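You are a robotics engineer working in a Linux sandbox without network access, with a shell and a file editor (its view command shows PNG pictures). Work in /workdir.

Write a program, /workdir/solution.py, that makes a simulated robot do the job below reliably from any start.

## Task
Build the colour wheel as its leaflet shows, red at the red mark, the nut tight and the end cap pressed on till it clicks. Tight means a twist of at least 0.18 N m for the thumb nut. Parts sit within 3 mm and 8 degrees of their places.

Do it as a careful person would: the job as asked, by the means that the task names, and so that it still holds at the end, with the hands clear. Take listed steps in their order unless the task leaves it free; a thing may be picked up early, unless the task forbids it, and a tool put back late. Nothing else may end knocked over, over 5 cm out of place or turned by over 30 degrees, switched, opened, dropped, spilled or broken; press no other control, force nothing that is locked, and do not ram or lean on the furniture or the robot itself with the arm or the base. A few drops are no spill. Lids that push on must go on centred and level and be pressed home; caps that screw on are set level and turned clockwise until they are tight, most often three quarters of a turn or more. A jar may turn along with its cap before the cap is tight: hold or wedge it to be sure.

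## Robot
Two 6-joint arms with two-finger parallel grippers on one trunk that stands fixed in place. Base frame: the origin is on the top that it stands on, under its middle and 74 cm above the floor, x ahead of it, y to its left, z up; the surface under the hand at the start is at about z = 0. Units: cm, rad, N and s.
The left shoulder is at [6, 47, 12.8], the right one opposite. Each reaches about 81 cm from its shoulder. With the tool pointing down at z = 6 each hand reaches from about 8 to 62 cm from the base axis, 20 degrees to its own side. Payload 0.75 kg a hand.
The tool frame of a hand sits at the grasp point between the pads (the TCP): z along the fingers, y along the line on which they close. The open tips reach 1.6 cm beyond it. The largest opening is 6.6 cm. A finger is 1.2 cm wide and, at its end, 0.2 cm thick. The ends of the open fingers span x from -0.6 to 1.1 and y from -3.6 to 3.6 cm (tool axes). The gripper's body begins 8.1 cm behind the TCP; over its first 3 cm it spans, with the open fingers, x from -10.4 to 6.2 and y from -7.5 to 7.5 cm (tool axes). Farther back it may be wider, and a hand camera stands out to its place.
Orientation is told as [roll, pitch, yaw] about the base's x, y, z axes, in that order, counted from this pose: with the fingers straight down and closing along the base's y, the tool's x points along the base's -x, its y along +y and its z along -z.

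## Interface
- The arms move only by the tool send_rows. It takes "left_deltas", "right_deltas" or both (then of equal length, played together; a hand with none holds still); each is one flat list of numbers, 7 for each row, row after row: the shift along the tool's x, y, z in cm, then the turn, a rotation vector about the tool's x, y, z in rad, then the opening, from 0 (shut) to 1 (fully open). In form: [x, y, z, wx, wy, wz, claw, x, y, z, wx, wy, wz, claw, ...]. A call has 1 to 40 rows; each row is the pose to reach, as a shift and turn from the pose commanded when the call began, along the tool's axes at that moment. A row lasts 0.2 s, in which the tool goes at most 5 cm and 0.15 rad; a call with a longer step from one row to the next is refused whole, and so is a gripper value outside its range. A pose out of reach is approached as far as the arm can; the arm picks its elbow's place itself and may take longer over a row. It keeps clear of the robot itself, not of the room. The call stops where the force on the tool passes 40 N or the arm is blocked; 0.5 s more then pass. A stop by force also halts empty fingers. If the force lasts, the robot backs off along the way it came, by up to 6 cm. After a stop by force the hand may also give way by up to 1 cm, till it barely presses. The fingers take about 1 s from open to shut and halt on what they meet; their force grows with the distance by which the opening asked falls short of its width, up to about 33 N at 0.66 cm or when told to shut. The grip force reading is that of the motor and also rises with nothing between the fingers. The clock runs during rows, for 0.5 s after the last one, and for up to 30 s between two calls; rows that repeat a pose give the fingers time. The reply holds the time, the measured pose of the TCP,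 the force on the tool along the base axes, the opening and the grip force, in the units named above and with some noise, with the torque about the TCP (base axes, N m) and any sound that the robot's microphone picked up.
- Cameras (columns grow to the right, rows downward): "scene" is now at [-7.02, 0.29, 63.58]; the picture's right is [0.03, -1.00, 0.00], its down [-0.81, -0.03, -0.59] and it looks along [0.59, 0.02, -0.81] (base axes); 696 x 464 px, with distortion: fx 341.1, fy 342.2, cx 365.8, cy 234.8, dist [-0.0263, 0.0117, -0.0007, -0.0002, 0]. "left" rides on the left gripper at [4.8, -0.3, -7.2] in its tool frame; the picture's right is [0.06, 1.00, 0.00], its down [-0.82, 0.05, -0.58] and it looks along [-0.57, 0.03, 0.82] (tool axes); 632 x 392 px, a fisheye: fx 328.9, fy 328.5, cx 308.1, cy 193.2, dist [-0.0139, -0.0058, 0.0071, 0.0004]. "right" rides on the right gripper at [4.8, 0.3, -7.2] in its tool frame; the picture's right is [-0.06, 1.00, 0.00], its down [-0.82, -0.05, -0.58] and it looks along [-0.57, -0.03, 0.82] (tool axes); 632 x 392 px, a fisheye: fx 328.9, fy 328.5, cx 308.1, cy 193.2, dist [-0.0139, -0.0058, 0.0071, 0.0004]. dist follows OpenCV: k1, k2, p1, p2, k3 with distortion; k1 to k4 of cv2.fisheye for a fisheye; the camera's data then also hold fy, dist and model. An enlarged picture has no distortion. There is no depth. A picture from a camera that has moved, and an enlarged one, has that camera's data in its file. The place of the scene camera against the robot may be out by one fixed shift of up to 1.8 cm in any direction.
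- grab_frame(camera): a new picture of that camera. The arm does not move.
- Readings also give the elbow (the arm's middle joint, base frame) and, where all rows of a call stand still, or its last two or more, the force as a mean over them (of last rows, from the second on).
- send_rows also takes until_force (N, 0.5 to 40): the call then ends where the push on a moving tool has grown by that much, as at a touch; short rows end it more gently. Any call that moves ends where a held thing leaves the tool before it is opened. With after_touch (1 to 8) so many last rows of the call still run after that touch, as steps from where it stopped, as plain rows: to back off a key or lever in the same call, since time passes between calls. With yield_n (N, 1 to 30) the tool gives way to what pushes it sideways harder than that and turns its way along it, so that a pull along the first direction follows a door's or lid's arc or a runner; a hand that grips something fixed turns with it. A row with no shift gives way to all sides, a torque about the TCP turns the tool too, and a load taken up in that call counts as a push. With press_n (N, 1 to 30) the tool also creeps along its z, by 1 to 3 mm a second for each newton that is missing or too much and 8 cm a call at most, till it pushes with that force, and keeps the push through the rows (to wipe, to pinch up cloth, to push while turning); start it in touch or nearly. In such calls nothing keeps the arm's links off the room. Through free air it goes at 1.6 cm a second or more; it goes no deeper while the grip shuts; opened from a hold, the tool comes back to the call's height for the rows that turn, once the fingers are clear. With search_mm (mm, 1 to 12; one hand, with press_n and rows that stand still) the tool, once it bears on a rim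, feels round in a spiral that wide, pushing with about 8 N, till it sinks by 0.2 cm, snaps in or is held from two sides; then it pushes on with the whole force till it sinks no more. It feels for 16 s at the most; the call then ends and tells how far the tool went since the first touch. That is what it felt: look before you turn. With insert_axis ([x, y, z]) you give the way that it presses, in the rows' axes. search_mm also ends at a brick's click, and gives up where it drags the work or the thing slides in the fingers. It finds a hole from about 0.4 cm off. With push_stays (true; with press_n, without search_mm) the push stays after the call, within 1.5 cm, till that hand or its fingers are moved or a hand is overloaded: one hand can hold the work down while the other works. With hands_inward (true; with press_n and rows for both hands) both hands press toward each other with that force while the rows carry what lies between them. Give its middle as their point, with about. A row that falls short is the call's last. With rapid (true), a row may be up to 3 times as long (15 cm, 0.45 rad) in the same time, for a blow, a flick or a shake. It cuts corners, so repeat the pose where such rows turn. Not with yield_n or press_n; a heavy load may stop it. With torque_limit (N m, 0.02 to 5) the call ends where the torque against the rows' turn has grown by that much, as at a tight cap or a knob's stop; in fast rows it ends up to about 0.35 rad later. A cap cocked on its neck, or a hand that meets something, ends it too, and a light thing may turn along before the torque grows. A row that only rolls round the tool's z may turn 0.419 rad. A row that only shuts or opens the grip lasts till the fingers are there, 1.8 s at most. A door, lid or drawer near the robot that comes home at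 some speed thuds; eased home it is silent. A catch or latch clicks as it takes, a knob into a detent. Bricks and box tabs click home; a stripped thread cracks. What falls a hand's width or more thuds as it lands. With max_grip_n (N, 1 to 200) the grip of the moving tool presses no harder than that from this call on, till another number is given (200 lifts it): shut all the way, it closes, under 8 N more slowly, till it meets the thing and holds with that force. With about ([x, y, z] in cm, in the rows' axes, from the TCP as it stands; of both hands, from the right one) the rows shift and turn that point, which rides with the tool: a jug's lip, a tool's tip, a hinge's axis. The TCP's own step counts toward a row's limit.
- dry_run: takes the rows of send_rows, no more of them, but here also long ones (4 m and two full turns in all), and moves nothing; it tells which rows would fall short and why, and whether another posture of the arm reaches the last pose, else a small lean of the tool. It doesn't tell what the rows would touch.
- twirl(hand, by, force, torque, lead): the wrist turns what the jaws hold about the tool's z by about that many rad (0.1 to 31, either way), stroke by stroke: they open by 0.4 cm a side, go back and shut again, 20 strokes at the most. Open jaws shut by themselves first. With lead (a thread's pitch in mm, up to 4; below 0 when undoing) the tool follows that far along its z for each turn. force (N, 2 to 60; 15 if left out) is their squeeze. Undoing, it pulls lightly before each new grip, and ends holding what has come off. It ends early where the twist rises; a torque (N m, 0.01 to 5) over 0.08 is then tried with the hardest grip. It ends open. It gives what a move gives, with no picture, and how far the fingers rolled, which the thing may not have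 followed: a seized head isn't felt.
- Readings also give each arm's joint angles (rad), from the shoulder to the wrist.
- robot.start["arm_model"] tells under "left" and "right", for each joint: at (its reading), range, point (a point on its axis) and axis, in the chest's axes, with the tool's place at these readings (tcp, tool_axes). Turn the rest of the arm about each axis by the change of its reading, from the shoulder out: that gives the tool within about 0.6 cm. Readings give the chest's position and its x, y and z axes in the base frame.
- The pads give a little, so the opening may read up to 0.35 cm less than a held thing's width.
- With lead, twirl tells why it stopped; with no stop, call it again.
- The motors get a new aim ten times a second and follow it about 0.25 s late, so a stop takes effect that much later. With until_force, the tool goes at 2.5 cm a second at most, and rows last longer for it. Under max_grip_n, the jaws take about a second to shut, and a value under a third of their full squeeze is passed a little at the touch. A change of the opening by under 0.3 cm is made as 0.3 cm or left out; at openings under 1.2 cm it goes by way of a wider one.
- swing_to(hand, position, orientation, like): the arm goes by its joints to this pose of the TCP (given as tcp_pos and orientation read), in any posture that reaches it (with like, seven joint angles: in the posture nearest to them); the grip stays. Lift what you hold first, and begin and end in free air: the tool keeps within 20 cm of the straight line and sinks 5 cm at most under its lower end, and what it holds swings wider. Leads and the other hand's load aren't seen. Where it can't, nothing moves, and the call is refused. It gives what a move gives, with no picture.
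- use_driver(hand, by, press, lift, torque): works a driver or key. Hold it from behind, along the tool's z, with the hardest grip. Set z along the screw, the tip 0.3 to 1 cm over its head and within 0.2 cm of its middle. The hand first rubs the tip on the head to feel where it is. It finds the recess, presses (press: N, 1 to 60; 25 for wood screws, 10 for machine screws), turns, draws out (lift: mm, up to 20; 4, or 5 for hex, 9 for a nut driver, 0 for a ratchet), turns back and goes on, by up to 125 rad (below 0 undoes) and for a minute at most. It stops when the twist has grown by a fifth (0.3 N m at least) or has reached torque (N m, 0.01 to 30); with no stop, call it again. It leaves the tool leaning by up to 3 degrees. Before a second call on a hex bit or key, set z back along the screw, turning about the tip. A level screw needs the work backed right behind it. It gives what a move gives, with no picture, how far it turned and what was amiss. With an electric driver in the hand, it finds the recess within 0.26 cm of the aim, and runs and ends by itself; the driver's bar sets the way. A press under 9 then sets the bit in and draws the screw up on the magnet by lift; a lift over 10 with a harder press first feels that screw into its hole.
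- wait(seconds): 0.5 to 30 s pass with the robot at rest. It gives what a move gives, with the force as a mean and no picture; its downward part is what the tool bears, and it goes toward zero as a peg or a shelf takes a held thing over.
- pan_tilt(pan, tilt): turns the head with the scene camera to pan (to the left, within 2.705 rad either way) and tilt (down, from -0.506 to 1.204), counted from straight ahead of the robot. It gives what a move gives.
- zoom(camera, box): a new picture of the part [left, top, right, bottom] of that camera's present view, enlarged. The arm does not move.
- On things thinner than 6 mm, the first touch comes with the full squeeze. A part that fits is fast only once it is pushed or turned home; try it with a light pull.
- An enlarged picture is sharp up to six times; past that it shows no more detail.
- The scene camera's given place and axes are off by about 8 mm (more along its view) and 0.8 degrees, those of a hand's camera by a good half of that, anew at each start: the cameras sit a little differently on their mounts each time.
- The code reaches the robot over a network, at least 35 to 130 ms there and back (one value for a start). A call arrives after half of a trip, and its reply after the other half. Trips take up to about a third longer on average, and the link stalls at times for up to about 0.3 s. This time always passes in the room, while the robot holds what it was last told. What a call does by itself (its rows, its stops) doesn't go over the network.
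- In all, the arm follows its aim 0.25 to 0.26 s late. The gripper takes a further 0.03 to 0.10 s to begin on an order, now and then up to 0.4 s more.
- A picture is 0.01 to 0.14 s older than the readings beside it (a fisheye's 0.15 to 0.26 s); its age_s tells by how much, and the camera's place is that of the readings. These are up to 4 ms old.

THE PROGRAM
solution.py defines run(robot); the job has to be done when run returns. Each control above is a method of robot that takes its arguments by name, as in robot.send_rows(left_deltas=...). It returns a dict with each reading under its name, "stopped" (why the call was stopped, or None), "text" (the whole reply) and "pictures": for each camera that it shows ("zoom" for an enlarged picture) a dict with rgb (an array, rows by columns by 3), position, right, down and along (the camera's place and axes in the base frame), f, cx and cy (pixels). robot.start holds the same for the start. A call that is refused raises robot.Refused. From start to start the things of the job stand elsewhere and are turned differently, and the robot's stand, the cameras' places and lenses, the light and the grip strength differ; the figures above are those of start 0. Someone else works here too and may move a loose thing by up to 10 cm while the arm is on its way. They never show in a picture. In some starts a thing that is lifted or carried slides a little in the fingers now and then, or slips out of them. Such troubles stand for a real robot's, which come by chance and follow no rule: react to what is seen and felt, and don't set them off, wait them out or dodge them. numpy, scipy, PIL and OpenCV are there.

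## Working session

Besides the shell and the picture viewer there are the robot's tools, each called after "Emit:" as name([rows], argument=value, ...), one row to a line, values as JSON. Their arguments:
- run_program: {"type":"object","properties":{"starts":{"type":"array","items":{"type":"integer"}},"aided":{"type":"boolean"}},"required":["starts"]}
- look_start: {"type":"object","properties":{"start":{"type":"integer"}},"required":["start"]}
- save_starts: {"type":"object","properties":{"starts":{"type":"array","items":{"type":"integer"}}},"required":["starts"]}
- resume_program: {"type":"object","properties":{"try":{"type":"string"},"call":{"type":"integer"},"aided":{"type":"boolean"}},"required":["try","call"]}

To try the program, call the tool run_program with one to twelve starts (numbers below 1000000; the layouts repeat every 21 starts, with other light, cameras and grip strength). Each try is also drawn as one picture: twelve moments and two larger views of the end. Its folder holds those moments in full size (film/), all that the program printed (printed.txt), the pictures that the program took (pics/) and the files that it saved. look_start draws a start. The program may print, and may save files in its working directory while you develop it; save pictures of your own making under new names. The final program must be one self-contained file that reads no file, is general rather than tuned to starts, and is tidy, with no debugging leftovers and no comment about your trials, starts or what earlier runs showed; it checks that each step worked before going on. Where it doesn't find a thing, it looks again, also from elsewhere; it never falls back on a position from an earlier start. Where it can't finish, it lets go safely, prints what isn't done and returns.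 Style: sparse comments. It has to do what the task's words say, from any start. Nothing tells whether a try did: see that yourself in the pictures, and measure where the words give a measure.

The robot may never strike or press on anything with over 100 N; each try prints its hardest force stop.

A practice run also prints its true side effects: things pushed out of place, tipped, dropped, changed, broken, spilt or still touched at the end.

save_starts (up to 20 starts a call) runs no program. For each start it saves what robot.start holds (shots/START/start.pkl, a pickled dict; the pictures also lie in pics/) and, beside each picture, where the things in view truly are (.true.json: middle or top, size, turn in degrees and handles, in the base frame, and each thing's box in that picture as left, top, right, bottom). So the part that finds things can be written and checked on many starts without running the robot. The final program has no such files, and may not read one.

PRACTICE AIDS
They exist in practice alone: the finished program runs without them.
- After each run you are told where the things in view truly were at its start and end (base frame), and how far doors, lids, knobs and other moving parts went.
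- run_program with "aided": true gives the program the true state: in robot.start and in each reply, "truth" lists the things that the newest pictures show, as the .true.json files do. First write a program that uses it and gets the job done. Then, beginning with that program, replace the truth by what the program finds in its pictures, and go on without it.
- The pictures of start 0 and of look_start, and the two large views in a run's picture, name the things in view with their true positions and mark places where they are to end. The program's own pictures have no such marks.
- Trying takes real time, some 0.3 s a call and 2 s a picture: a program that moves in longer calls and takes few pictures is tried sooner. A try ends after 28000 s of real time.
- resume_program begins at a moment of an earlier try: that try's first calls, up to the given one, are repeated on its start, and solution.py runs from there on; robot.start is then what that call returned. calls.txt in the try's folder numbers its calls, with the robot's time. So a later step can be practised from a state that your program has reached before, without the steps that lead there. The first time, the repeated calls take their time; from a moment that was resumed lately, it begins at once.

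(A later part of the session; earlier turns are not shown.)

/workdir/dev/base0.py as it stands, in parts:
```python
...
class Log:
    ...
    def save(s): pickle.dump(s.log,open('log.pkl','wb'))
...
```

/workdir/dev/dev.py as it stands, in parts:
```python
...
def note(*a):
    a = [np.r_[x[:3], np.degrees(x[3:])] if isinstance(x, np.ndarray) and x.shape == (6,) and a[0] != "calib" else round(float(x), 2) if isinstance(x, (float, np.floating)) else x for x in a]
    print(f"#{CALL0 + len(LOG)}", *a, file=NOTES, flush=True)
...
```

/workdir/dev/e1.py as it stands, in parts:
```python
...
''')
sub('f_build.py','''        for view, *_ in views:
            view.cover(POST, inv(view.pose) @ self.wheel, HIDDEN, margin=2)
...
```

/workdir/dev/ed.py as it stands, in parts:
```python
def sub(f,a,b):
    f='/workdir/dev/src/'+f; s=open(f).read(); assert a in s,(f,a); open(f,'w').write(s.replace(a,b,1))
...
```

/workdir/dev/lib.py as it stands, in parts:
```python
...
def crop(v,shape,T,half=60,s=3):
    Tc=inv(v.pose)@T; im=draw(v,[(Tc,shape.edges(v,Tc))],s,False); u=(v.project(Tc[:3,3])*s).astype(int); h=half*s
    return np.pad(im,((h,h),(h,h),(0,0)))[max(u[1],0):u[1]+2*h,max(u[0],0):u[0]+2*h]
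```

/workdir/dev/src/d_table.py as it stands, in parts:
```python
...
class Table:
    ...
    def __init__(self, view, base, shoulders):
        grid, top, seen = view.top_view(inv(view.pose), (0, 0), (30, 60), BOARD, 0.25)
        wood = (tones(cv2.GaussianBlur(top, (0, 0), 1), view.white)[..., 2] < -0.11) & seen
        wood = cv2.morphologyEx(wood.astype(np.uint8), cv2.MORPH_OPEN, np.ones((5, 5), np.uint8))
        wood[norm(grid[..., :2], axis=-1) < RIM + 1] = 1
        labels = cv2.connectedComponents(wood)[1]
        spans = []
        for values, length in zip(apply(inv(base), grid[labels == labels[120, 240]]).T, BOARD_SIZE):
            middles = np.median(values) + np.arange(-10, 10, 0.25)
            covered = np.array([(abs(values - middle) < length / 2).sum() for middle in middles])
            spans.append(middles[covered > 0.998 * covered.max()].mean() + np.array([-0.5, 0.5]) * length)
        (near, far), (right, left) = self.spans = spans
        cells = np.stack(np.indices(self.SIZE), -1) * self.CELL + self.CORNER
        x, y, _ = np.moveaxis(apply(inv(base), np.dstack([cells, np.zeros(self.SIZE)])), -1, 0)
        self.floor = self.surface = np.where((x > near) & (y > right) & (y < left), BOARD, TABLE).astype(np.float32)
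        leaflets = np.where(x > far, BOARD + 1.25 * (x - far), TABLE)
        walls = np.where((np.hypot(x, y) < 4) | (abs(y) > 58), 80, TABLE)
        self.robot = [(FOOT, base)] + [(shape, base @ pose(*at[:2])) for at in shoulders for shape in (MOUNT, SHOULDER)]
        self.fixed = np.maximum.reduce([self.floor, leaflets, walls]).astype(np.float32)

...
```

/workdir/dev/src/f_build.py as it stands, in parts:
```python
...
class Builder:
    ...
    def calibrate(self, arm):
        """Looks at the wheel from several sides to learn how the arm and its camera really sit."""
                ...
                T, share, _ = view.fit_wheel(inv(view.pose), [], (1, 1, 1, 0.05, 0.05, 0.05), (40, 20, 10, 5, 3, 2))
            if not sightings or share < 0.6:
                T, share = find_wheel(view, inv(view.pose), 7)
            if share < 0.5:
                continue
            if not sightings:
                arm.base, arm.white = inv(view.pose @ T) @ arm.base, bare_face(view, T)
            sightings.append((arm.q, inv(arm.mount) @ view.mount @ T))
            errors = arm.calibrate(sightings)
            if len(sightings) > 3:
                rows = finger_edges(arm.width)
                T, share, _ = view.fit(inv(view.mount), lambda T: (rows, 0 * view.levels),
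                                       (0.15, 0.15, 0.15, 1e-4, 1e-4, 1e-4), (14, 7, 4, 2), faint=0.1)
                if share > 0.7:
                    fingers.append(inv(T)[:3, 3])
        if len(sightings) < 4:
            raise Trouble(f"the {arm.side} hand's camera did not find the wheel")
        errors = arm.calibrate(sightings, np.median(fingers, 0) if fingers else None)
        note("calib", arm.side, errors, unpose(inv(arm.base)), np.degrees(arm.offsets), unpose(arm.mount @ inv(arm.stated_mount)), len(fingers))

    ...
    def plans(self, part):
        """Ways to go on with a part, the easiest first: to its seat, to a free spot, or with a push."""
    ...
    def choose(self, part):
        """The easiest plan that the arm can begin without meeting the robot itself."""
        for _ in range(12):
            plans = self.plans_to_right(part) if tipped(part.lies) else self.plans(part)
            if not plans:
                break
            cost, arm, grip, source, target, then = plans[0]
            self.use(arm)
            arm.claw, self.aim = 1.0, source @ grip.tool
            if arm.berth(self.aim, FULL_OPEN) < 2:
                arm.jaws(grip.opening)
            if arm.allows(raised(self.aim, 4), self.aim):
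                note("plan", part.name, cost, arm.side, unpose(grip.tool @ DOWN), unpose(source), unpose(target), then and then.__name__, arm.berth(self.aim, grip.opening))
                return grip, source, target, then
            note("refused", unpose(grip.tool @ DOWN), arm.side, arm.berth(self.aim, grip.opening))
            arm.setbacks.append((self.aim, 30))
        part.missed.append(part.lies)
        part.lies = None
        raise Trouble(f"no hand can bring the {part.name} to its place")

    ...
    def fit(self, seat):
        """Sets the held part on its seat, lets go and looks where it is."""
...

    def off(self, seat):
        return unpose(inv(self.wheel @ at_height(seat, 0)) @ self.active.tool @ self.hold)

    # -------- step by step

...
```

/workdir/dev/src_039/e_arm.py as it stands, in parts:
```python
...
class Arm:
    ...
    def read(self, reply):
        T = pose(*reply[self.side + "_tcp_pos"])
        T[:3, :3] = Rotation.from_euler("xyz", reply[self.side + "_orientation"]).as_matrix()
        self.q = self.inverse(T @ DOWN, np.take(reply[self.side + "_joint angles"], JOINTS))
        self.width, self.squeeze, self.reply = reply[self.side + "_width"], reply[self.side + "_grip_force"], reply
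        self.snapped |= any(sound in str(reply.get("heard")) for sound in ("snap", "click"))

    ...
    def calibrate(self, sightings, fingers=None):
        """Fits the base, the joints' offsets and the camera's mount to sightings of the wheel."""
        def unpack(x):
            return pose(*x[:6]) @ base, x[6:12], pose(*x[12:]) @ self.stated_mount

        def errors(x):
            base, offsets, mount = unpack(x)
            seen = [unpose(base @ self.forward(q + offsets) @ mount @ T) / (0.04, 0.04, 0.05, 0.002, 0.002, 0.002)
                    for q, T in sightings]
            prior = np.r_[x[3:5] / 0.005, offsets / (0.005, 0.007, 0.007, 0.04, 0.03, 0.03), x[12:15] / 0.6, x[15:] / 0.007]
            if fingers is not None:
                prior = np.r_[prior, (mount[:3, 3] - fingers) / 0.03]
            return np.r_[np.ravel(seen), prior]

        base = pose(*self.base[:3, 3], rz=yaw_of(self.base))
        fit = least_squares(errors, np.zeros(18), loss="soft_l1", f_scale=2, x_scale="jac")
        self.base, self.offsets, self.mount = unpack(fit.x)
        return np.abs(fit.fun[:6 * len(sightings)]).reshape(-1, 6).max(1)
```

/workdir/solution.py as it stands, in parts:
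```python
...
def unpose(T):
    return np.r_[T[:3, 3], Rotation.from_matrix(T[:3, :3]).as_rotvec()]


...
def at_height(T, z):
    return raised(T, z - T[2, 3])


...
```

```bash
cd /workdir/dev; export OMP_NUM_THREADS=1 OPENBLAS_NUM_THREADS=1; cat > /tmp/e.py <<'E'
from ed import *
sub('d_table.py','= self.spans = spans','= spans')
sub('f_build.py','''    def off(self, seat):
        return unpose(inv(self.wheel @ at_height(seat, 0)) @ self.active.tool @ self.hold)

''','')
sub('f_build.py','            errors = arm.calibrate(sightings)','            arm.calibrate(sightings)')
sub('f_build.py','        errors = arm.calibrate(sightings, np','        arm.calibrate(sightings, np')
sub('f_build.py','note("calib", arm.side, errors, ','note("calib", arm.side, ')
sub('e_arm.py','''        return np.abs(fit.fun[:6 * len(sightings)]).reshape(-1, 6).max(1)
''','')
sub('f_build.py','cost, arm, grip, source, target, then = plans[0]','_, arm, grip, source, target, then = plans[0]')
sub('f_build.py','note("plan", part.name, cost,','note("plan", part.name, plans[0][0],')
E
PYTHONPATH=$PYTHONPATH:. python /tmp/e.py
cat >> dev.py <<'E'
Builder.off = lambda self, seat: unpose(inv(self.wheel @ at_height(seat, 0)) @ self.active.tool @ self.hold)
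E
./build.sh; wc ../solution.py; grep -n "note(" ../solution.py; python -m pyflakes ../solution.py 2>&1 | head; awk 'length>125' ../solution.py | wc -l; awk '{ if (length>m) m=length } END {print m}' ../solution.py; grep -n "#" ../solution.py
cat > /tmp/unused.py <<'E'
import ast,collections,re
s=open('/workdir/solution.py').read(); t=ast.parse(s)
loads=collections.Counter(n.id for n in ast.walk(t) if isinstance(n,ast.Name) and isinstance(n.ctx,ast.Load))
attrs=collections.Counter(n.attr for n in ast.walk(t) if isinstance(n,ast.Attribute) and isinstance(n.ctx,ast.Load))
for n in ast.walk(t):
    if isinstance(n,(ast.FunctionDef,ast.ClassDef)) and not loads[n.name] and not attrs[n.name] and not n.name.startswith('__'): print('unused def',n.name)
    if isinstance(n,ast.Attribute) and isinstance(n.ctx,ast.Store) and not attrs[n.attr]: print('unused attr',n.attr,n.lineno)
    if isinstance(n,ast.FunctionDef):
        L={m.id for m in ast.walk(n) if isinstance(m,ast.Name) and isinstance(m.ctx,ast.Load)}
        for m in ast.walk(n):
            if isinstance(m,ast.Name) and isinstance(m.ctx,ast.Store) and m.id not in L and m.id!='_': print('unused local',n.name,m.id,m.lineno)
        for a in n.args.args:
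            if a.arg not in L and a.arg!='self': print('unused arg',n.name,a.arg)
for n in t.body:
    if isinstance(n,ast.Assign):
        for m in ast.walk(n):
            if isinstance(m,ast.Name) and isinstance(m.ctx,ast.Store) and not loads[m.id]: print('unused global',m.id)
    if isinstance(n,(ast.Import,ast.ImportFrom)):
        for a in n.names:
            if not loads[a.asname or a.name]: print('unused import',a.name)
E
python /tmp/unused.py
```

```text
 1907 11845 96233 ../solution.py
python3.13: No module named pyflakes
10
132
31:# ---------------------------------------------------------------- geometry
101:# ---------------------------------------------------------------- shapes
267:# ---------------------------------------------------------------- parts and grips
399:# ---------------------------------------------------------------- pictures
570:# ---------------------------------------------------------------- finding things
623:    return np.maximum(like, 0.4 * (part.shape is COLLAR))  # steel mirrors what is around it
650:    by_face, by_holes = (0.1, 1.0) if shape is HUB else (0.8, 0.9)  # the hub has the colour of the board
762:# ---------------------------------------------------------------- the table
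819:# ---------------------------------------------------------------- arms
1040:        self.read(self.robot.send_rows(**{self.side + "_deltas": rows}, until_force=1))  # a stop resets the command
1074:        time.sleep(0.3)  # the picture is older than the readings
1100:# ---------------------------------------------------------------- the job
1117:    # -------- looking
1263:    # -------- getting about
1355:    # -------- planning
1459:    # -------- picking up
1526:    # -------- putting down
1689:            part.lies = felt  # it mirrors the dark gripper and hardly shows against the pointer
1764:    # -------- step by step
1797:                part.lies = None  # shut fingers hide the part, so the head has to look before and after a push
unused def run
unused arg edges view
```

Emit:
run_program(starts=[20,43,44,45,48,49,51,52,53,54])

```text
start 20: the program ran to its end; ended at 1251 s after 711 calls; force stops 0; side effects: none; picture: runs/040_start20/film.png
truly, at the start (base frame, cm): red colour block middle [26.4, -30.1, 1.7], turned -101.0 degrees; orange colour block middle [39.0, -43.2, 1.7], turned -157.0 degrees; yellow colour block middle [4.7, 13.4, 0.8], turned -166.0 degrees; green colour block middle [33.5, 19.3, 1.7], turned -80.0 degrees; teal colour block middle [33.5, -28.7, 1.7], turned -82.0 degrees; blue colour block middle [3.9, 22.3, 0.8], turned 172.0 degrees; purple colour block middle [9.8, -24.2, 0.8], turned 123.0 degrees; pink colour block middle [33.5, 31.3, 1.7], turned -95.0 degrees; white shade block middle [39.1, 10.7, 2.3], turned 6.0 degrees; grey shade block middle [49.6, -32.5, 2.3], turned -8.0 degrees; black shade block middle [45.4, 27.0, 2.3], turned 88.0 degrees; brown shade block middle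 [41.9, -26.7, 2.3], turned -83.0 degrees; wooden hub middle [50.9, 7.8, 2.8], turned -17.0 degrees; pointer middle [47.9, -9.3, 1.3], turned 110.0 degrees; steel collar middle [42.1, -19.7, 1.3], turned -92.0 degrees; thumb nut middle [49.7, -25.2, 1.6], turned -90.0 degrees
truly, at the end (base frame, cm): red colour block middle [39.3, -4.8, 3.5], turned -90.0 degrees; orange colour block middle [37.1, -9.9, 3.5], turned -135.0 degrees; yellow colour block middle [31.9, -12.0, 3.5], turned 179.0 degrees; green colour block middle [26.8, -9.8, 3.5], turned 135.0 degrees; teal colour block middle [24.8, -4.7, 3.5], turned 89.0 degrees; blue colour block middle [27.0, 0.4, 3.5], turned 44.0 degrees; purple colour block middle [32.1, 2.4, 3.5], turned -1.0 degrees; pink colour block middle [37.2, 0.3, 3.5], turned -45.0 degrees; white shade block middle [35.5, -4.8, 4.1], turned -91.0 degrees; grey shade block middle [32.0, -8.2, 4.1], turned 180.0 degrees; black shade block middle [28.6, -4.7, 4.1], turned 90.0 degrees; brown shade block middle [32.1, -1.3, 4.1], turned -1.0 degrees; wooden hub middle [32.1, -4.8, 4.6], turned -66.0 degrees; pointer middle [32.0, -4.8, 6.9], turned 7.0 degrees; steel collar middle [32.0, -4.8, 7.7], turned -79.0 degrees; thumb nut middle [32.0, -4.8, 8.8], turned -146.0 degrees
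Fitted: red block
Fitted: orange block
Fitted: yellow block
Fitted: green block
Fitted: teal block
Fitted: blue block
Fitted: purple block
Fitted: pink block
Fitted: white block
Fitted: grey block
Fitted: black block
Fitted: brown block
Fitted: hub
Fitted: pointer
Trying again: the collar slid in the fingers
Fitted: collar
Fitted: thumb nut
Fitted: end cap
Done: the nut held a twist of 0.36 N m and the end cap clicked.

start 43: the program ran to its end; ended at 1434 s after 790 calls; force stops 0; side effects: none; picture: runs/040_start43/film.png
truly, at the start (base frame, cm): red colour block middle [13.9, -8.6, 0.8], turned -101.0 degrees; orange colour block middle [33.2, -44.5, 1.7], turned -17.0 degrees; yellow colour block middle [18.5, 16.8, 1.3], turned 1.0 degrees; green colour block middle [45.2, 35.9, 1.7], turned -16.0 degrees; teal colour block middle [33.5, -28.7, 1.7], turned -82.0 degrees; blue colour block middle [12.7, 2.3, 0.8], turned 67.0 degrees; purple colour block middle [21.7, -38.4, 1.7], turned -131.0 degrees; pink colour block middle [33.6, 37.9, 1.7], turned 144.0 degrees; white shade block middle [41.9, 17.3, 2.3], turned -96.0 degrees; grey shade block middle [48.9, -37.6, 2.3], turned 146.0 degrees; black shade block middle [43.4, 27.6, 2.3], turned 48.0 degrees; brown shade block middle [41.9, -26.7, 2.3], turned -83.0 degrees; wooden hub middle [34.4, -19.7, 2.8], turned 152.0 degrees; pointer middle [46.6, -6.6, 1.3], turned 98.0 degrees; steel collar middle [51.6, -13.6, 1.3], turned -165.0 degrees; thumb nut middle [49.7, -25.2, 1.6], turned -90.0 degrees
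truly, at the end (base frame, cm): red colour block middle [39.6, -5.0, 3.5], turned -90.0 degrees; orange colour block middle [37.5, -10.2, 3.5], turned -135.0 degrees; yellow colour block middle [32.4, -12.3, 3.5], turned -180.0 degrees; green colour block middle [27.3, -10.3, 3.5], turned 135.0 degrees; teal colour block middle [25.1, -5.2, 3.5], turned 90.0 degrees; blue colour block middle [27.2, 0.0, 3.5], turned 45.0 degrees; purple colour block middle [32.3, 2.1, 3.5], turned 1.0 degrees; pink colour block middle [37.5, 0.1, 3.5], turned -44.0 degrees; white shade block middle [35.9, -5.1, 4.1], turned -89.0 degrees; grey shade block middle [32.4, -8.6, 4.1], turned -180.0 degrees; black shade block middle [28.9, -5.1, 4.1], turned 91.0 degrees; brown shade block middle [32.4, -1.6, 4.1], turned 0.0 degrees; wooden hub middle [32.4, -5.1, 4.6], turned -178.0 degrees; pointer middle [32.4, -5.2, 6.9], turned 0.0 degrees; steel collar middle [32.4, -5.1, 7.7], turned 166.0 degrees; thumb nut middle [32.4, -5.1, 8.8], turned -150.0 degrees
Fitted: red block
Fitted: orange block
Fitted: yellow block
Fitted: green block
Fitted: teal block
Fitted: blue block
Fitted: purple block
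Fitted: pink block
Fitted: white block
Fitted: grey block
Fitted: black block
Fitted: brown block
Fitted: hub
Fitted: pointer
Fitted: collar
Fitted: thumb nut
Fitted: end cap
Done: the nut held a twist of 0.39 N m and the end cap clicked.

start 44: the program ran to its end; ended at 1417 s after 742 calls; force stops 0; side effects: none; picture: runs/040_start44/film.png
truly, at the start (base frame, cm): red colour block middle [19.4, -24.8, 1.4], turned -110.0 degrees; orange colour block middle [33.7, -46.9, 1.7], turned 9.0 degrees; yellow colour block middle [5.4, 13.2, 0.8], turned 22.0 degrees; green colour block middle [33.2, 27.8, 1.7], turned -85.0 degrees; teal colour block middle [33.5, -28.7, 1.7], turned -82.0 degrees; blue colour block middle [2.8, 28.9, 0.8], turned -90.0 degrees; purple colour block middle [19.8, -37.8, 1.4], turned -108.0 degrees; pink colour block middle [49.0, 28.3, 1.7], turned -119.0 degrees; white shade block middle [41.9, 17.3, 2.3], turned -96.0 degrees; grey shade block middle [45.8, -32.0, 2.3], turned 159.0 degrees; black shade block middle [38.7, 39.5, 1.9], turned -142.0 degrees; brown shade block middle [41.0, -21.2, 2.3], turned 116.0 degrees; wooden hub middle [32.5, 17.7, 2.8], turned -90.0 degrees; pointer middle [49.9, -7.7, 1.3], turned -72.0 degrees; steel collar middle [49.2, -18.2, 1.3], turned -90.0 degrees; thumb nut middle [50.1, -23.0, 1.6], turned 142.0 degrees
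truly, at the end (base frame, cm): red colour block middle [39.8, -4.5, 3.5], turned -91.0 degrees; orange colour block middle [37.6, -9.5, 3.5], turned -135.0 degrees; yellow colour block middle [32.6, -11.5, 3.5], turned 179.0 degrees; green colour block middle [27.4, -9.4, 3.5], turned 135.0 degrees; teal colour block middle [25.3, -4.3, 3.5], turned 89.0 degrees; blue colour block middle [27.6, 0.8, 3.5], turned 45.0 degrees; purple colour block middle [32.6, 2.9, 3.5], turned 0.0 degrees; pink colour block middle [37.8, 0.7, 3.5], turned -46.0 degrees; white shade block middle [36.0, -4.4, 4.1], turned -91.0 degrees; grey shade block middle [32.5, -7.8, 4.1], turned 179.0 degrees; black shade block middle [29.2, -4.4, 4.1], turned 89.0 degrees; brown shade block middle [32.6, -0.9, 4.1], turned 0.0 degrees; wooden hub middle [32.6, -4.3, 4.6], turned -99.0 degrees; pointer middle [32.6, -4.3, 6.9], turned 180.0 degrees; steel collar middle [32.6, -4.3, 7.7], turned -121.0 degrees; thumb nut middle [32.6, -4.4, 8.8], turned 84.0 degrees
Fitted: red block
Fitted: orange block
Fitted: yellow block
Fitted: green block
Fitted: teal block
Fitted: blue block
Fitted: purple block
Fitted: pink block
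Fitted: white block
Fitted: grey block
Fitted: black block
Fitted: brown block
Fitted: hub
Fitted: pointer
Fitted: collar
Fitted: thumb nut
Fitted: end cap
Done: the nut held a twist of 0.42 N m and the end cap clicked.

start 45: the program ran to its end; ended at 1534 s after 837 calls; force stops 0; side effects: none; picture: runs/040_start45/film.png
truly, at the start (base frame, cm): red colour block middle [18.9, -26.9, 1.3], turned 52.0 degrees; orange colour block middle [33.5, -40.7, 1.7], turned -100.0 degrees; yellow colour block middle [10.6, 3.9, 0.8], turned 59.0 degrees; green colour block middle [49.5, 30.4, 1.7], turned 12.0 degrees; teal colour block middle [33.5, -28.7, 1.7], turned -82.0 degrees; blue colour block middle [22.9, 29.7, 1.7], turned -71.0 degrees; purple colour block middle [25.5, -40.7, 1.7], turned -85.0 degrees; pink colour block middle [40.5, 37.5, 1.7], turned 67.0 degrees; white shade block middle [41.9, 17.3, 2.3], turned -96.0 degrees; grey shade block middle [43.5, -36.8, 2.3], turned -62.0 degrees; black shade block middle [33.7, 19.8, 2.3], turned 151.0 degrees; brown shade block middle [41.9, -26.7, 2.3], turned -83.0 degrees; wooden hub middle [49.4, 13.8, 2.8], turned 66.0 degrees; pointer middle [49.2, -4.7, 1.3], turned -87.0 degrees; steel collar middle [50.6, 6.2, 1.3], turned 93.0 degrees; thumb nut middle [50.5, -15.7, 1.6], turned -95.0 degrees
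truly, at the end (base frame, cm): red colour block middle [39.5, -5.0, 3.5], turned -90.0 degrees; orange colour block middle [37.4, -10.0, 3.5], turned -135.0 degrees; yellow colour block middle [32.3, -12.2, 3.5], turned -180.0 degrees; green colour block middle [27.1, -10.1, 3.5], turned 135.0 degrees; teal colour block middle [25.0, -5.0, 3.5], turned 90.0 degrees; blue colour block middle [27.1, 0.1, 3.5], turned 45.0 degrees; purple colour block middle [32.2, 2.3, 3.5], turned 0.0 degrees; pink colour block middle [37.4, 0.1, 3.5], turned -45.0 degrees; white shade block middle [35.7, -4.9, 4.1], turned -90.0 degrees; grey shade block middle [32.3, -8.4, 4.1], turned -180.0 degrees; black shade block middle [28.8, -5.0, 4.1], turned 90.0 degrees; brown shade block middle [32.3, -1.5, 4.1], turned 1.0 degrees; wooden hub middle [32.3, -4.9, 4.6], turned 12.0 degrees; pointer middle [32.2, -4.9, 6.9], turned -179.0 degrees; steel collar middle [32.3, -4.9, 7.7], turned -12.0 degrees; thumb nut middle [32.3, -5.0, 8.8], turned -155.0 degrees
Fitted: red block
Fitted: orange block
Trying again: the yellow block slid in the fingers
Trying again: the yellow block slid in the fingers
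Fitted: yellow block
Fitted: green block
Fitted: teal block
Fitted: blue block
Trying again: a part slipped out of the right hand
Fitted: purple block
Fitted: pink block
Fitted: white block
Fitted: grey block
Fitted: black block
Fitted: brown block
Fitted: hub
Fitted: pointer
Fitted: collar
Fitted: thumb nut
Fitted: end cap
Done: the nut held a twist of 0.35 N m and the end cap clicked.

start 48: the program ran to its end; ended at 1416 s after 778 calls; force stops 0; side effects: none; picture: runs/040_start48/film.png
truly, at the start (base frame, cm): red colour block middle [23.5, -21.3, 1.7], turned -126.0 degrees; orange colour block middle [41.2, -43.1, 1.7], turned 154.0 degrees; yellow colour block middle [11.4, 22.0, 0.8], turned -66.0 degrees; green colour block middle [48.7, 35.9, 1.7], turned 125.0 degrees; teal colour block middle [33.5, -28.7, 1.7], turned -82.0 degrees; blue colour block middle [11.5, -4.1, 0.8], turned 8.0 degrees; purple colour block middle [18.7, -38.6, 1.3], turned -54.0 degrees; pink colour block middle [33.1, 36.6, 1.7], turned 177.0 degrees; white shade block middle [41.9, 17.3, 2.3], turned -96.0 degrees; grey shade block middle [51.0, -42.0, 2.3], turned -75.0 degrees; black shade block middle [39.5, 26.0, 2.3], turned 149.0 degrees; brown shade block middle [41.9, -26.7, 2.3], turned -83.0 degrees; wooden hub middle [36.5, 12.5, 2.8], turned 86.0 degrees; pointer middle [50.8, -6.1, 1.3], turned -101.0 degrees; steel collar middle [47.1, -18.9, 1.3], turned 124.0 degrees; thumb nut middle [49.7, -25.2, 1.6], turned -90.0 degrees
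truly, at the end (base frame, cm): red colour block middle [38.9, -6.1, 3.5], turned -92.0 degrees; orange colour block middle [36.6, -11.1, 3.5], turned -136.0 degrees; yellow colour block middle [31.5, -13.1, 3.5], turned 179.0 degrees; green colour block middle [26.4, -10.9, 3.5], turned 134.0 degrees; teal colour block middle [24.4, -5.7, 3.5], turned 88.0 degrees; blue colour block middle [26.6, -0.7, 3.5], turned 44.0 degrees; purple colour block middle [31.8, 1.4, 3.5], turned -1.0 degrees; pink colour block middle [36.9, -0.8, 3.5], turned -46.0 degrees; white shade block middle [35.1, -5.9, 4.1], turned -93.0 degrees; grey shade block middle [31.6, -9.3, 4.1], turned 179.0 degrees; black shade block middle [28.2, -5.8, 4.1], turned 88.0 degrees; brown shade block middle [31.7, -2.5, 4.1], turned -1.0 degrees; wooden hub middle [31.7, -5.9, 4.6], turned 69.0 degrees; pointer middle [31.7, -5.9, 6.9], turned 179.0 degrees; steel collar middle [31.7, -5.8, 7.7], turned 95.0 degrees; thumb nut middle [31.6, -5.9, 8.8], turned -150.0 degrees
Fitted: red block
Fitted: orange block
Fitted: yellow block
Fitted: green block
Fitted: teal block
Fitted: blue block
Fitted: purple block
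Fitted: pink block
Fitted: white block
Fitted: grey block
Fitted: black block
Fitted: brown block
Fitted: hub
Fitted: pointer
Fitted: collar
Fitted: thumb nut
Fitted: end cap
Done: the nut held a twist of 0.30 N m and the end cap clicked.

start 49: the program ran to its end; ended at 1331 s after 743 calls; force stops 0; side effects: none; picture: runs/040_start49/film.png
truly, at the start (base frame, cm): red colour block middle [18.6, -38.3, 1.3], turned 114.0 degrees; orange colour block middle [42.3, -36.2, 1.7], turned -48.0 degrees; yellow colour block middle [24.9, 31.5, 1.7], turned 5.0 degrees; green colour block middle [33.5, 19.3, 1.7], turned -80.0 degrees; teal colour block middle [33.5, -28.7, 1.7], turned -82.0 degrees; blue colour block middle [9.8, 21.8, 0.8], turned 76.0 degrees; purple colour block middle [7.9, -12.9, 0.8], turned -120.0 degrees; pink colour block middle [40.1, 28.3, 1.7], turned -90.0 degrees; white shade block middle [41.3, 15.2, 2.3], turned -109.0 degrees; grey shade block middle [42.9, -45.6, 2.3], turned -93.0 degrees; black shade block middle [48.0, 27.8, 2.3], turned 69.0 degrees; brown shade block middle [43.3, -22.2, 2.3], turned -109.0 degrees; wooden hub middle [50.0, 11.3, 2.8], turned 89.0 degrees; pointer middle [49.2, -4.7, 1.3], turned -87.0 degrees; steel collar middle [51.8, -17.7, 1.3], turned 121.0 degrees; thumb nut middle [49.7, -25.2, 1.6], turned -90.0 degrees
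truly, at the end (base frame, cm): red colour block middle [39.5, -4.6, 3.5], turned -91.0 degrees; orange colour block middle [37.3, -9.7, 3.5], turned -135.0 degrees; yellow colour block middle [32.3, -11.8, 3.5], turned 180.0 degrees; green colour block middle [27.1, -9.7, 3.5], turned 135.0 degrees; teal colour block middle [25.0, -4.6, 3.5], turned 90.0 degrees; blue colour block middle [27.2, 0.5, 3.5], turned 45.0 degrees; purple colour block middle [32.3, 2.6, 3.5], turned 0.0 degrees; pink colour block middle [37.4, 0.4, 3.5], turned -45.0 degrees; white shade block middle [35.7, -4.6, 4.1], turned -91.0 degrees; grey shade block middle [32.2, -8.1, 4.1], turned -180.0 degrees; black shade block middle [28.8, -4.6, 4.1], turned 90.0 degrees; brown shade block middle [32.3, -1.1, 4.1], turned 0.0 degrees; wooden hub middle [32.3, -4.6, 4.6], turned 90.0 degrees; pointer middle [32.2, -4.6, 6.9], turned -180.0 degrees; steel collar middle [32.3, -4.6, 7.7], turned 93.0 degrees; thumb nut middle [32.3, -4.6, 8.8], turned -160.0 degrees
Fitted: red block
Fitted: orange block
Fitted: yellow block
Fitted: green block
Fitted: teal block
Fitted: blue block
Fitted: purple block
Fitted: pink block
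Fitted: white block
Fitted: grey block
Fitted: black block
Fitted: brown block
Fitted: hub
Trying again: a part slipped out of the right hand
Fitted: pointer
Fitted: collar
Fitted: thumb nut
Fitted: end cap
Done: the nut held a twist of 0.29 N m and the end cap clicked.

start 51: the program ran to its end; ended at 1414 s after 770 calls; force stops 0; side effects: none; picture: runs/040_start51/film.png
truly, at the start (base frame, cm): red colour block middle [25.5, -16.5, 1.7], turned 175.0 degrees; orange colour block middle [33.6, -41.3, 1.7], turned 142.0 degrees; yellow colour block middle [19.8, 23.3, 1.5], turned 141.0 degrees; green colour block middle [49.5, 36.1, 1.7], turned 79.0 degrees; teal colour block middle [33.1, -31.4, 1.7], turned -65.0 degrees; blue colour block middle [9.4, 33.2, 0.8], turned -175.0 degrees; purple colour block middle [14.5, -8.4, 0.8], turned -37.0 degrees; pink colour block middle [33.9, 34.1, 1.7], turned 102.0 degrees; white shade block middle [35.5, 21.4, 2.3], turned 127.0 degrees; grey shade block middle [46.3, -39.1, 2.3], turned -92.0 degrees; black shade block middle [41.4, 35.3, 2.3], turned -86.0 degrees; brown shade block middle [43.3, -19.7, 2.3], turned -117.0 degrees; wooden hub middle [47.0, 17.8, 2.8], turned 179.0 degrees; pointer middle [49.2, 0.3, 1.3], turned -87.0 degrees; steel collar middle [36.0, -15.9, 1.3], turned 60.0 degrees; thumb nut middle [49.7, -20.2, 1.6], turned -90.0 degrees
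truly, at the end (base frame, cm): red colour block middle [38.6, -1.1, 3.5], turned -92.0 degrees; orange colour block middle [36.4, -6.2, 3.5], turned -137.0 degrees; yellow colour block middle [31.1, -8.1, 3.5], turned 178.0 degrees; green colour block middle [26.1, -5.8, 3.5], turned 133.0 degrees; teal colour block middle [24.2, -0.6, 3.5], turned 88.0 degrees; blue colour block middle [26.4, 4.4, 3.5], turned 43.0 degrees; purple colour block middle [31.6, 6.4, 3.5], turned -2.0 degrees; pink colour block middle [36.7, 4.1, 3.5], turned -47.0 degrees; white shade block middle [34.8, -1.0, 4.1], turned -92.0 degrees; grey shade block middle [31.3, -4.3, 4.1], turned 179.0 degrees; black shade block middle [27.9, -0.7, 4.1], turned 88.0 degrees; brown shade block middle [31.5, 2.6, 4.1], turned -2.0 degrees; wooden hub middle [31.4, -0.9, 4.6], turned -53.0 degrees; pointer middle [31.4, -0.9, 6.9], turned 178.0 degrees; steel collar middle [31.5, -0.9, 7.7], turned -3.0 degrees; thumb nut middle [31.4, -0.9, 8.8], turned 119.0 degrees
Fitted: red block
Fitted: orange block
Fitted: yellow block
Fitted: green block
Fitted: teal block
Fitted: blue block
Fitted: purple block
Fitted: pink block
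Fitted: white block
Fitted: grey block
Fitted: black block
Fitted: brown block
Fitted: hub
Fitted: pointer
Fitted: collar
Fitted: thumb nut
Fitted: end cap
Done: the nut held a twist of 0.28 N m and the end cap clicked.

start 52: the program ran to its end; ended at 1280 s after 696 calls; force stops 0; side effects: none; picture: runs/040_start52/film.png
truly, at the start (base frame, cm): red colour block middle [7.6, -27.3, 0.8], turned -37.0 degrees; orange colour block middle [34.3, -44.9, 1.7], turned -120.0 degrees; yellow colour block middle [22.5, 22.8, 1.7], turned -10.0 degrees; green colour block middle [33.5, 19.3, 1.7], turned -80.0 degrees; teal colour block middle [33.5, -28.7, 1.7], turned -82.0 degrees; blue colour block middle [6.6, 29.8, 0.8], turned -88.0 degrees; purple colour block middle [25.5, -40.7, 1.7], turned -85.0 degrees; pink colour block middle [33.2, 36.7, 1.7], turned 59.0 degrees; white shade block middle [43.4, 16.9, 2.3], turned -90.0 degrees; grey shade block middle [43.6, -36.5, 2.3], turned 72.0 degrees; black shade block middle [46.3, 36.4, 2.3], turned -141.0 degrees; brown shade block middle [41.9, -26.7, 2.3], turned -83.0 degrees; wooden hub middle [50.8, 12.6, 2.8], turned -58.0 degrees; pointer middle [49.2, -4.7, 1.3], turned -87.0 degrees; steel collar middle [51.6, -20.1, 1.3], turned 143.0 degrees; thumb nut middle [47.4, -25.2, 1.6], turned -170.0 degrees
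truly, at the end (base frame, cm): red colour block middle [39.6, -4.3, 3.5], turned -89.0 degrees; orange colour block middle [37.6, -9.4, 3.5], turned -135.0 degrees; yellow colour block middle [32.5, -11.6, 3.5], turned -180.0 degrees; green colour block middle [27.3, -9.5, 3.5], turned 136.0 degrees; teal colour block middle [25.1, -4.5, 3.5], turned 90.0 degrees; blue colour block middle [27.2, 0.7, 3.5], turned 46.0 degrees; purple colour block middle [32.4, 2.8, 3.5], turned 0.0 degrees; pink colour block middle [37.5, 0.8, 3.5], turned -45.0 degrees; white shade block middle [35.8, -4.3, 4.1], turned -89.0 degrees; grey shade block middle [32.5, -7.8, 4.1], turned -179.0 degrees; black shade block middle [29.0, -4.4, 4.1], turned 91.0 degrees; brown shade block middle [32.3, -0.9, 4.1], turned 1.0 degrees; wooden hub middle [32.4, -4.3, 4.6], turned -120.0 degrees; pointer middle [32.4, -4.3, 6.9], turned -179.0 degrees; steel collar middle [32.3, -4.4, 7.7], turned 113.0 degrees; thumb nut middle [32.4, -4.4, 8.8], turned 139.0 degrees
Fitted: red block
Fitted: orange block
Fitted: yellow block
Fitted: green block
Fitted: teal block
Fitted: blue block
Fitted: purple block
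Fitted: pink block
Fitted: white block
Fitted: grey block
Fitted: black block
Fitted: brown block
Fitted: hub
Fitted: pointer
Fitted: collar
Fitted: thumb nut
Fitted: end cap
Done: the nut held a twist of 0.29 N m and the end cap clicked.

start 53: the program ran to its end; ended at 1294 s after 730 calls; force stops 0; side effects: none; picture: runs/040_start53/film.png
truly, at the start (base frame, cm): red colour block middle [13.1, -4.0, 0.8], turned 140.0 degrees; orange colour block middle [33.4, -43.3, 1.7], turned 119.0 degrees; yellow colour block middle [22.0, 13.4, 1.7], turned -5.0 degrees; green colour block middle [33.5, 19.3, 1.7], turned -80.0 degrees; teal colour block middle [33.5, -28.7, 1.7], turned -82.0 degrees; blue colour block middle [22.4, 25.5, 1.7], turned -57.0 degrees; purple colour block middle [23.4, -34.4, 1.7], turned -141.0 degrees; pink colour block middle [33.8, 34.9, 1.7], turned 77.0 degrees; white shade block middle [42.5, 13.6, 2.3], turned -29.0 degrees; grey shade block middle [44.8, -40.3, 2.3], turned 40.0 degrees; black shade block middle [49.6, 30.3, 2.3], turned -74.0 degrees; brown shade block middle [41.7, -23.3, 2.3], turned -52.0 degrees; wooden hub middle [50.8, 10.3, 2.8], turned -125.0 degrees; pointer middle [49.2, -4.7, 1.3], turned -87.0 degrees; steel collar middle [51.8, -16.0, 1.3], turned 26.0 degrees; thumb nut middle [49.7, -25.2, 1.6], turned -90.0 degrees
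truly, at the end (base frame, cm): red colour block middle [39.5, -5.0, 3.5], turned -90.0 degrees; orange colour block middle [37.4, -10.1, 3.5], turned -135.0 degrees; yellow colour block middle [32.3, -12.3, 3.5], turned -180.0 degrees; green colour block middle [27.1, -10.1, 3.5], turned 136.0 degrees; teal colour block middle [25.0, -5.0, 3.5], turned 89.0 degrees; blue colour block middle [27.2, 0.0, 3.5], turned 45.0 degrees; purple colour block middle [32.3, 2.1, 3.5], turned 0.0 degrees; pink colour block middle [37.4, 0.1, 3.5], turned -44.0 degrees; white shade block middle [35.7, -5.0, 4.1], turned -90.0 degrees; grey shade block middle [32.3, -8.5, 4.1], turned -180.0 degrees; black shade block middle [28.9, -5.1, 4.1], turned 90.0 degrees; brown shade block middle [32.3, -1.6, 4.1], turned 0.0 degrees; wooden hub middle [32.3, -5.0, 4.6], turned -171.0 degrees; pointer middle [32.3, -5.0, 6.9], turned 180.0 degrees; steel collar middle [32.3, -5.0, 7.7], turned -9.0 degrees; thumb nut middle [32.3, -5.0, 8.8], turned -158.0 degrees
Fitted: red block
Fitted: orange block
Fitted: yellow block
Fitted: green block
Fitted: teal block
Fitted: blue block
Fitted: purple block
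Fitted: pink block
Fitted: white block
Fitted: grey block
Fitted: black block
Fitted: brown block
Fitted: hub
Fitted: pointer
Fitted: collar
Fitted: thumb nut
Fitted: end cap
Done: the nut held a twist of 0.29 N m and the end cap clicked.

start 54: the program ran to its end; ended at 1420 s after 806 calls; force stops 0; side effects: none; picture: runs/040_start54/film.png
truly, at the start (base frame, cm): red colour block middle [22.3, -23.8, 1.7], turned 102.0 degrees; orange colour block middle [36.7, -47.4, 1.6], turned -105.0 degrees; yellow colour block middle [18.3, 16.2, 1.3], turned -15.0 degrees; green colour block middle [33.5, 19.3, 1.7], turned -80.0 degrees; teal colour block middle [33.5, -28.7, 1.7], turned -82.0 degrees; blue colour block middle [12.7, 27.5, 0.8], turned -36.0 degrees; purple colour block middle [25.1, -34.7, 1.7], turned 162.0 degrees; pink colour block middle [36.6, 38.2, 1.6], turned 51.0 degrees; white shade block middle [41.1, 10.1, 2.3], turned 14.0 degrees; grey shade block middle [45.1, -41.2, 2.3], turned -145.0 degrees; black shade block middle [47.0, 38.8, 2.0], turned -10.0 degrees; brown shade block middle [42.2, -23.7, 2.3], turned -96.0 degrees; wooden hub middle [49.7, 11.5, 2.8], turned -62.0 degrees; pointer middle [49.2, -4.7, 1.3], turned -87.0 degrees; steel collar middle [36.8, -18.3, 1.3], turned -113.0 degrees; thumb nut middle [50.1, -18.1, 1.6], turned -58.0 degrees
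truly, at the end (base frame, cm): red colour block middle [39.5, -5.1, 3.5], turned -90.0 degrees; orange colour block middle [37.3, -10.2, 3.5], turned -135.0 degrees; yellow colour block middle [32.3, -12.3, 3.5], turned -180.0 degrees; green colour block middle [27.1, -10.2, 3.5], turned 135.0 degrees; teal colour block middle [25.0, -5.0, 3.5], turned 90.0 degrees; blue colour block middle [27.2, 0.0, 3.5], turned 45.0 degrees; purple colour block middle [32.3, 2.2, 3.5], turned 0.0 degrees; pink colour block middle [37.4, 0.1, 3.5], turned -45.0 degrees; white shade block middle [35.7, -5.1, 4.1], turned -90.0 degrees; grey shade block middle [32.3, -8.5, 4.1], turned 180.0 degrees; black shade block middle [28.8, -5.1, 4.1], turned 90.0 degrees; brown shade block middle [32.2, -1.6, 4.1], turned 0.0 degrees; wooden hub middle [32.3, -5.0, 4.6], turned -107.0 degrees; pointer middle [32.3, -5.1, 6.9], turned 180.0 degrees; steel collar middle [32.2, -5.1, 7.7], turned -85.0 degrees; thumb nut middle [32.3, -5.1, 8.8], turned -122.0 degrees
Fitted: red block
Trying again: the orange block slid in the fingers
Trying again: the orange block slid in the fingers
Trying again: the orange block slid in the fingers
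Fitted: orange block
Fitted: yellow block
Fitted: green block
Fitted: teal block
Trying again: the blue block slid in the fingers
Fitted: blue block
Fitted: purple block
Fitted: pink block
Fitted: white block
Fitted: grey block
Fitted: black block
Fitted: brown block
Fitted: hub
Fitted: pointer
Fitted: collar
Fitted: thumb nut
Fitted: end cap
Done: the nut held a twist of 0.40 N m and the end cap clicked.
```

```bash
cd /workdir/dev; rm -rf src_040; cp -r src src_040; cp ../solution.py final_040.py; ls ../runs/040_start20/film; ls ../runs/040_start20/pics | tail -4; tail -5 ../runs/040_start20/calls.txt | cut -c1-200; grep -c . ../runs/040_start20/printed.txt
```

```text
00_0s.png
01_37s.png
02_90s.png
03_141s.png
04_199s.png
05_287s.png
06_443s.png
07_617s.png
08_765s.png
09_894s.png
10_1100s.png
11_1251s.png
756_right.json
756_right.png
766_right.json
766_right.png
707 1242.8 s send_rows
708 1245.0 s send_rows
709 1245.4 s grab_frame
710 1245.8 s dry_run
711 1250.5 s send_rows
19
```

View /workdir/runs/040_start20/film.png

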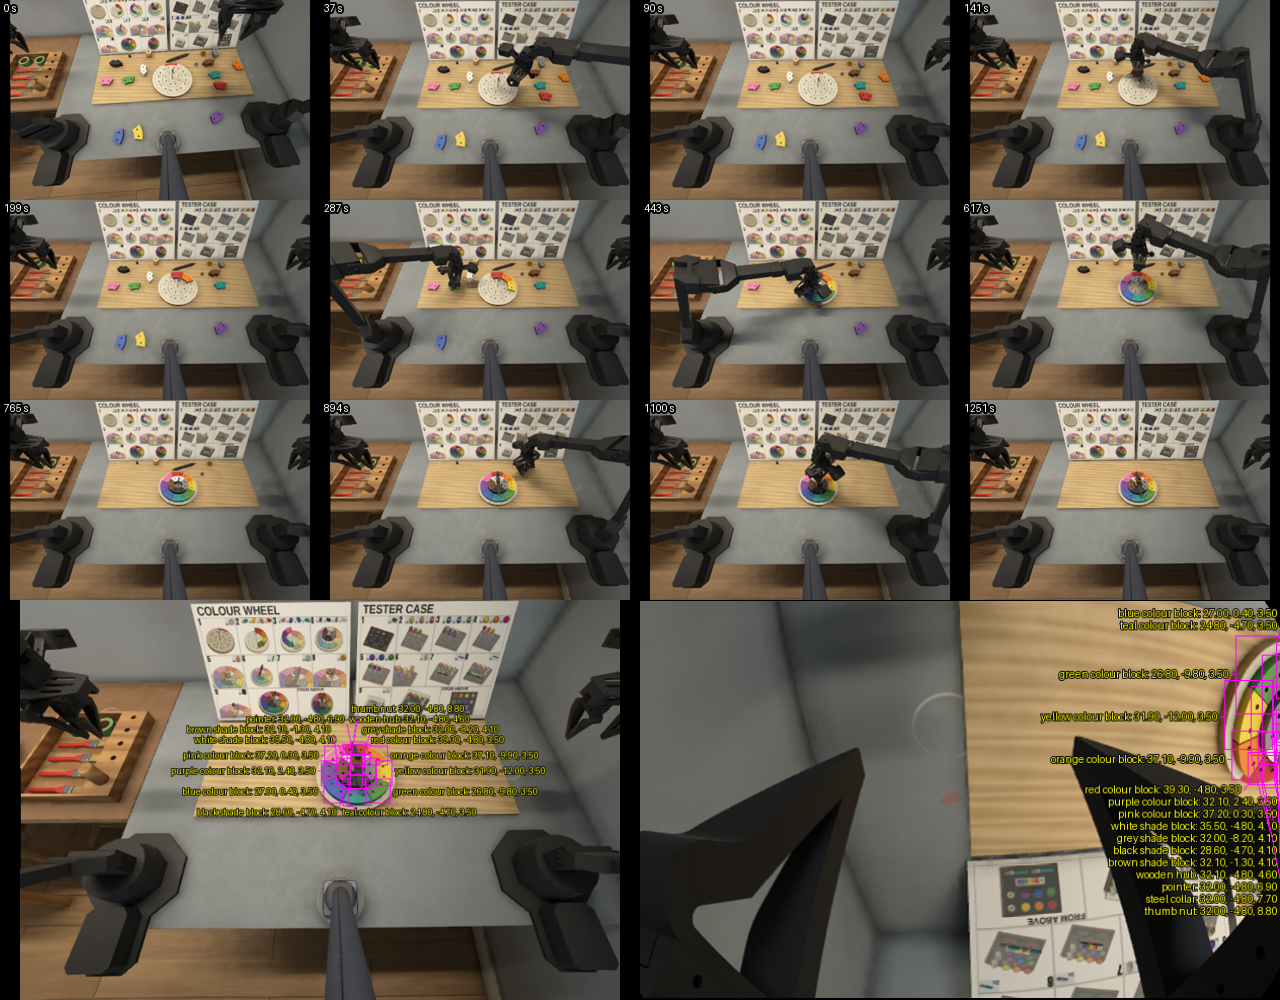

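```bash
cd /workdir/dev; cat > caps.py <<'E'
import sys,glob,os
from PIL import Image, ImageDraw
ds=sys.argv[1:]; W,H=400,330
o=Image.new('RGB',(W*4,H*(-(-len(ds)//4))))
for k,d in enumerate(ds):
    f=sorted(glob.glob(d+'/pics/*.png'),key=lambda f:int(os.path.basename(f).split('_')[0]))[-1]
    im=Image.open(f).convert('RGB').crop((190,110,430,308)).resize((W,H),Image.BICUBIC).point(lambda v:int(255*(v/255)**0.65))
    ImageDraw.Draw(im).text((4,4),os.path.basename(d),fill=(0,255,0)); o.paste(im,(k%4*W,k//4*H))
o.save('/tmp/a.png')
E
python caps.py ../runs/040*
```

```text
(no output)
```

View /tmp/a.png

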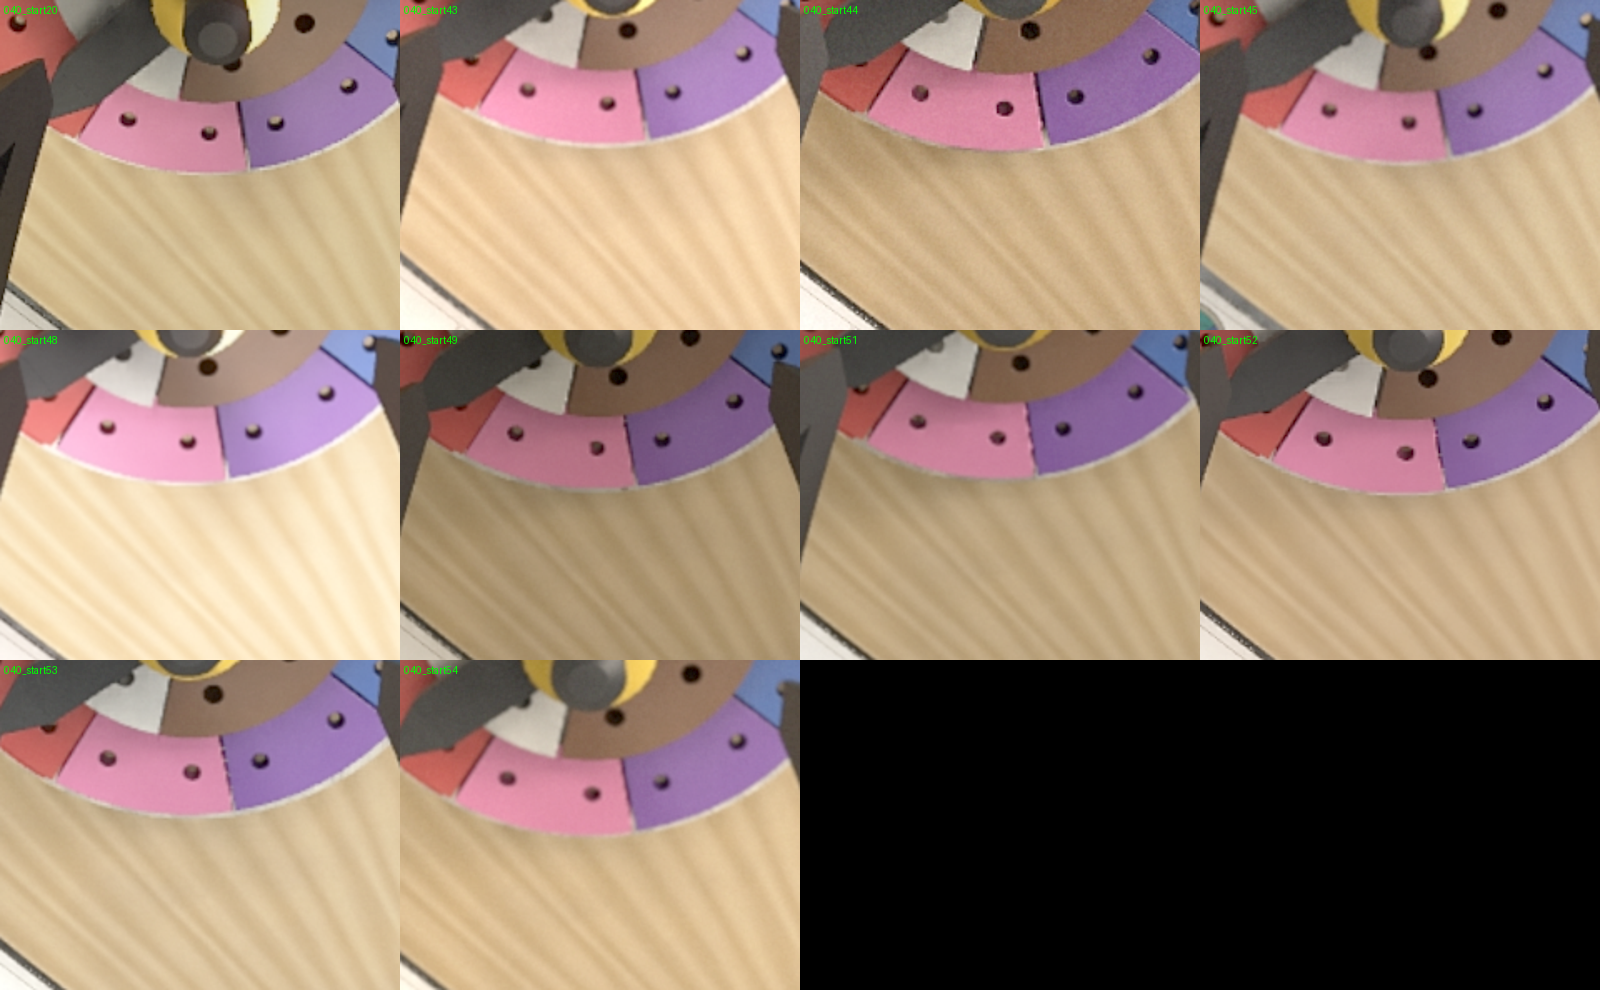

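```bash
cd /workdir/dev; sed -i 's/crop((190,110,430,308))/crop((190,0,430,198))/' caps.py; python caps.py ../runs/040*
```

```text
(no output)
```

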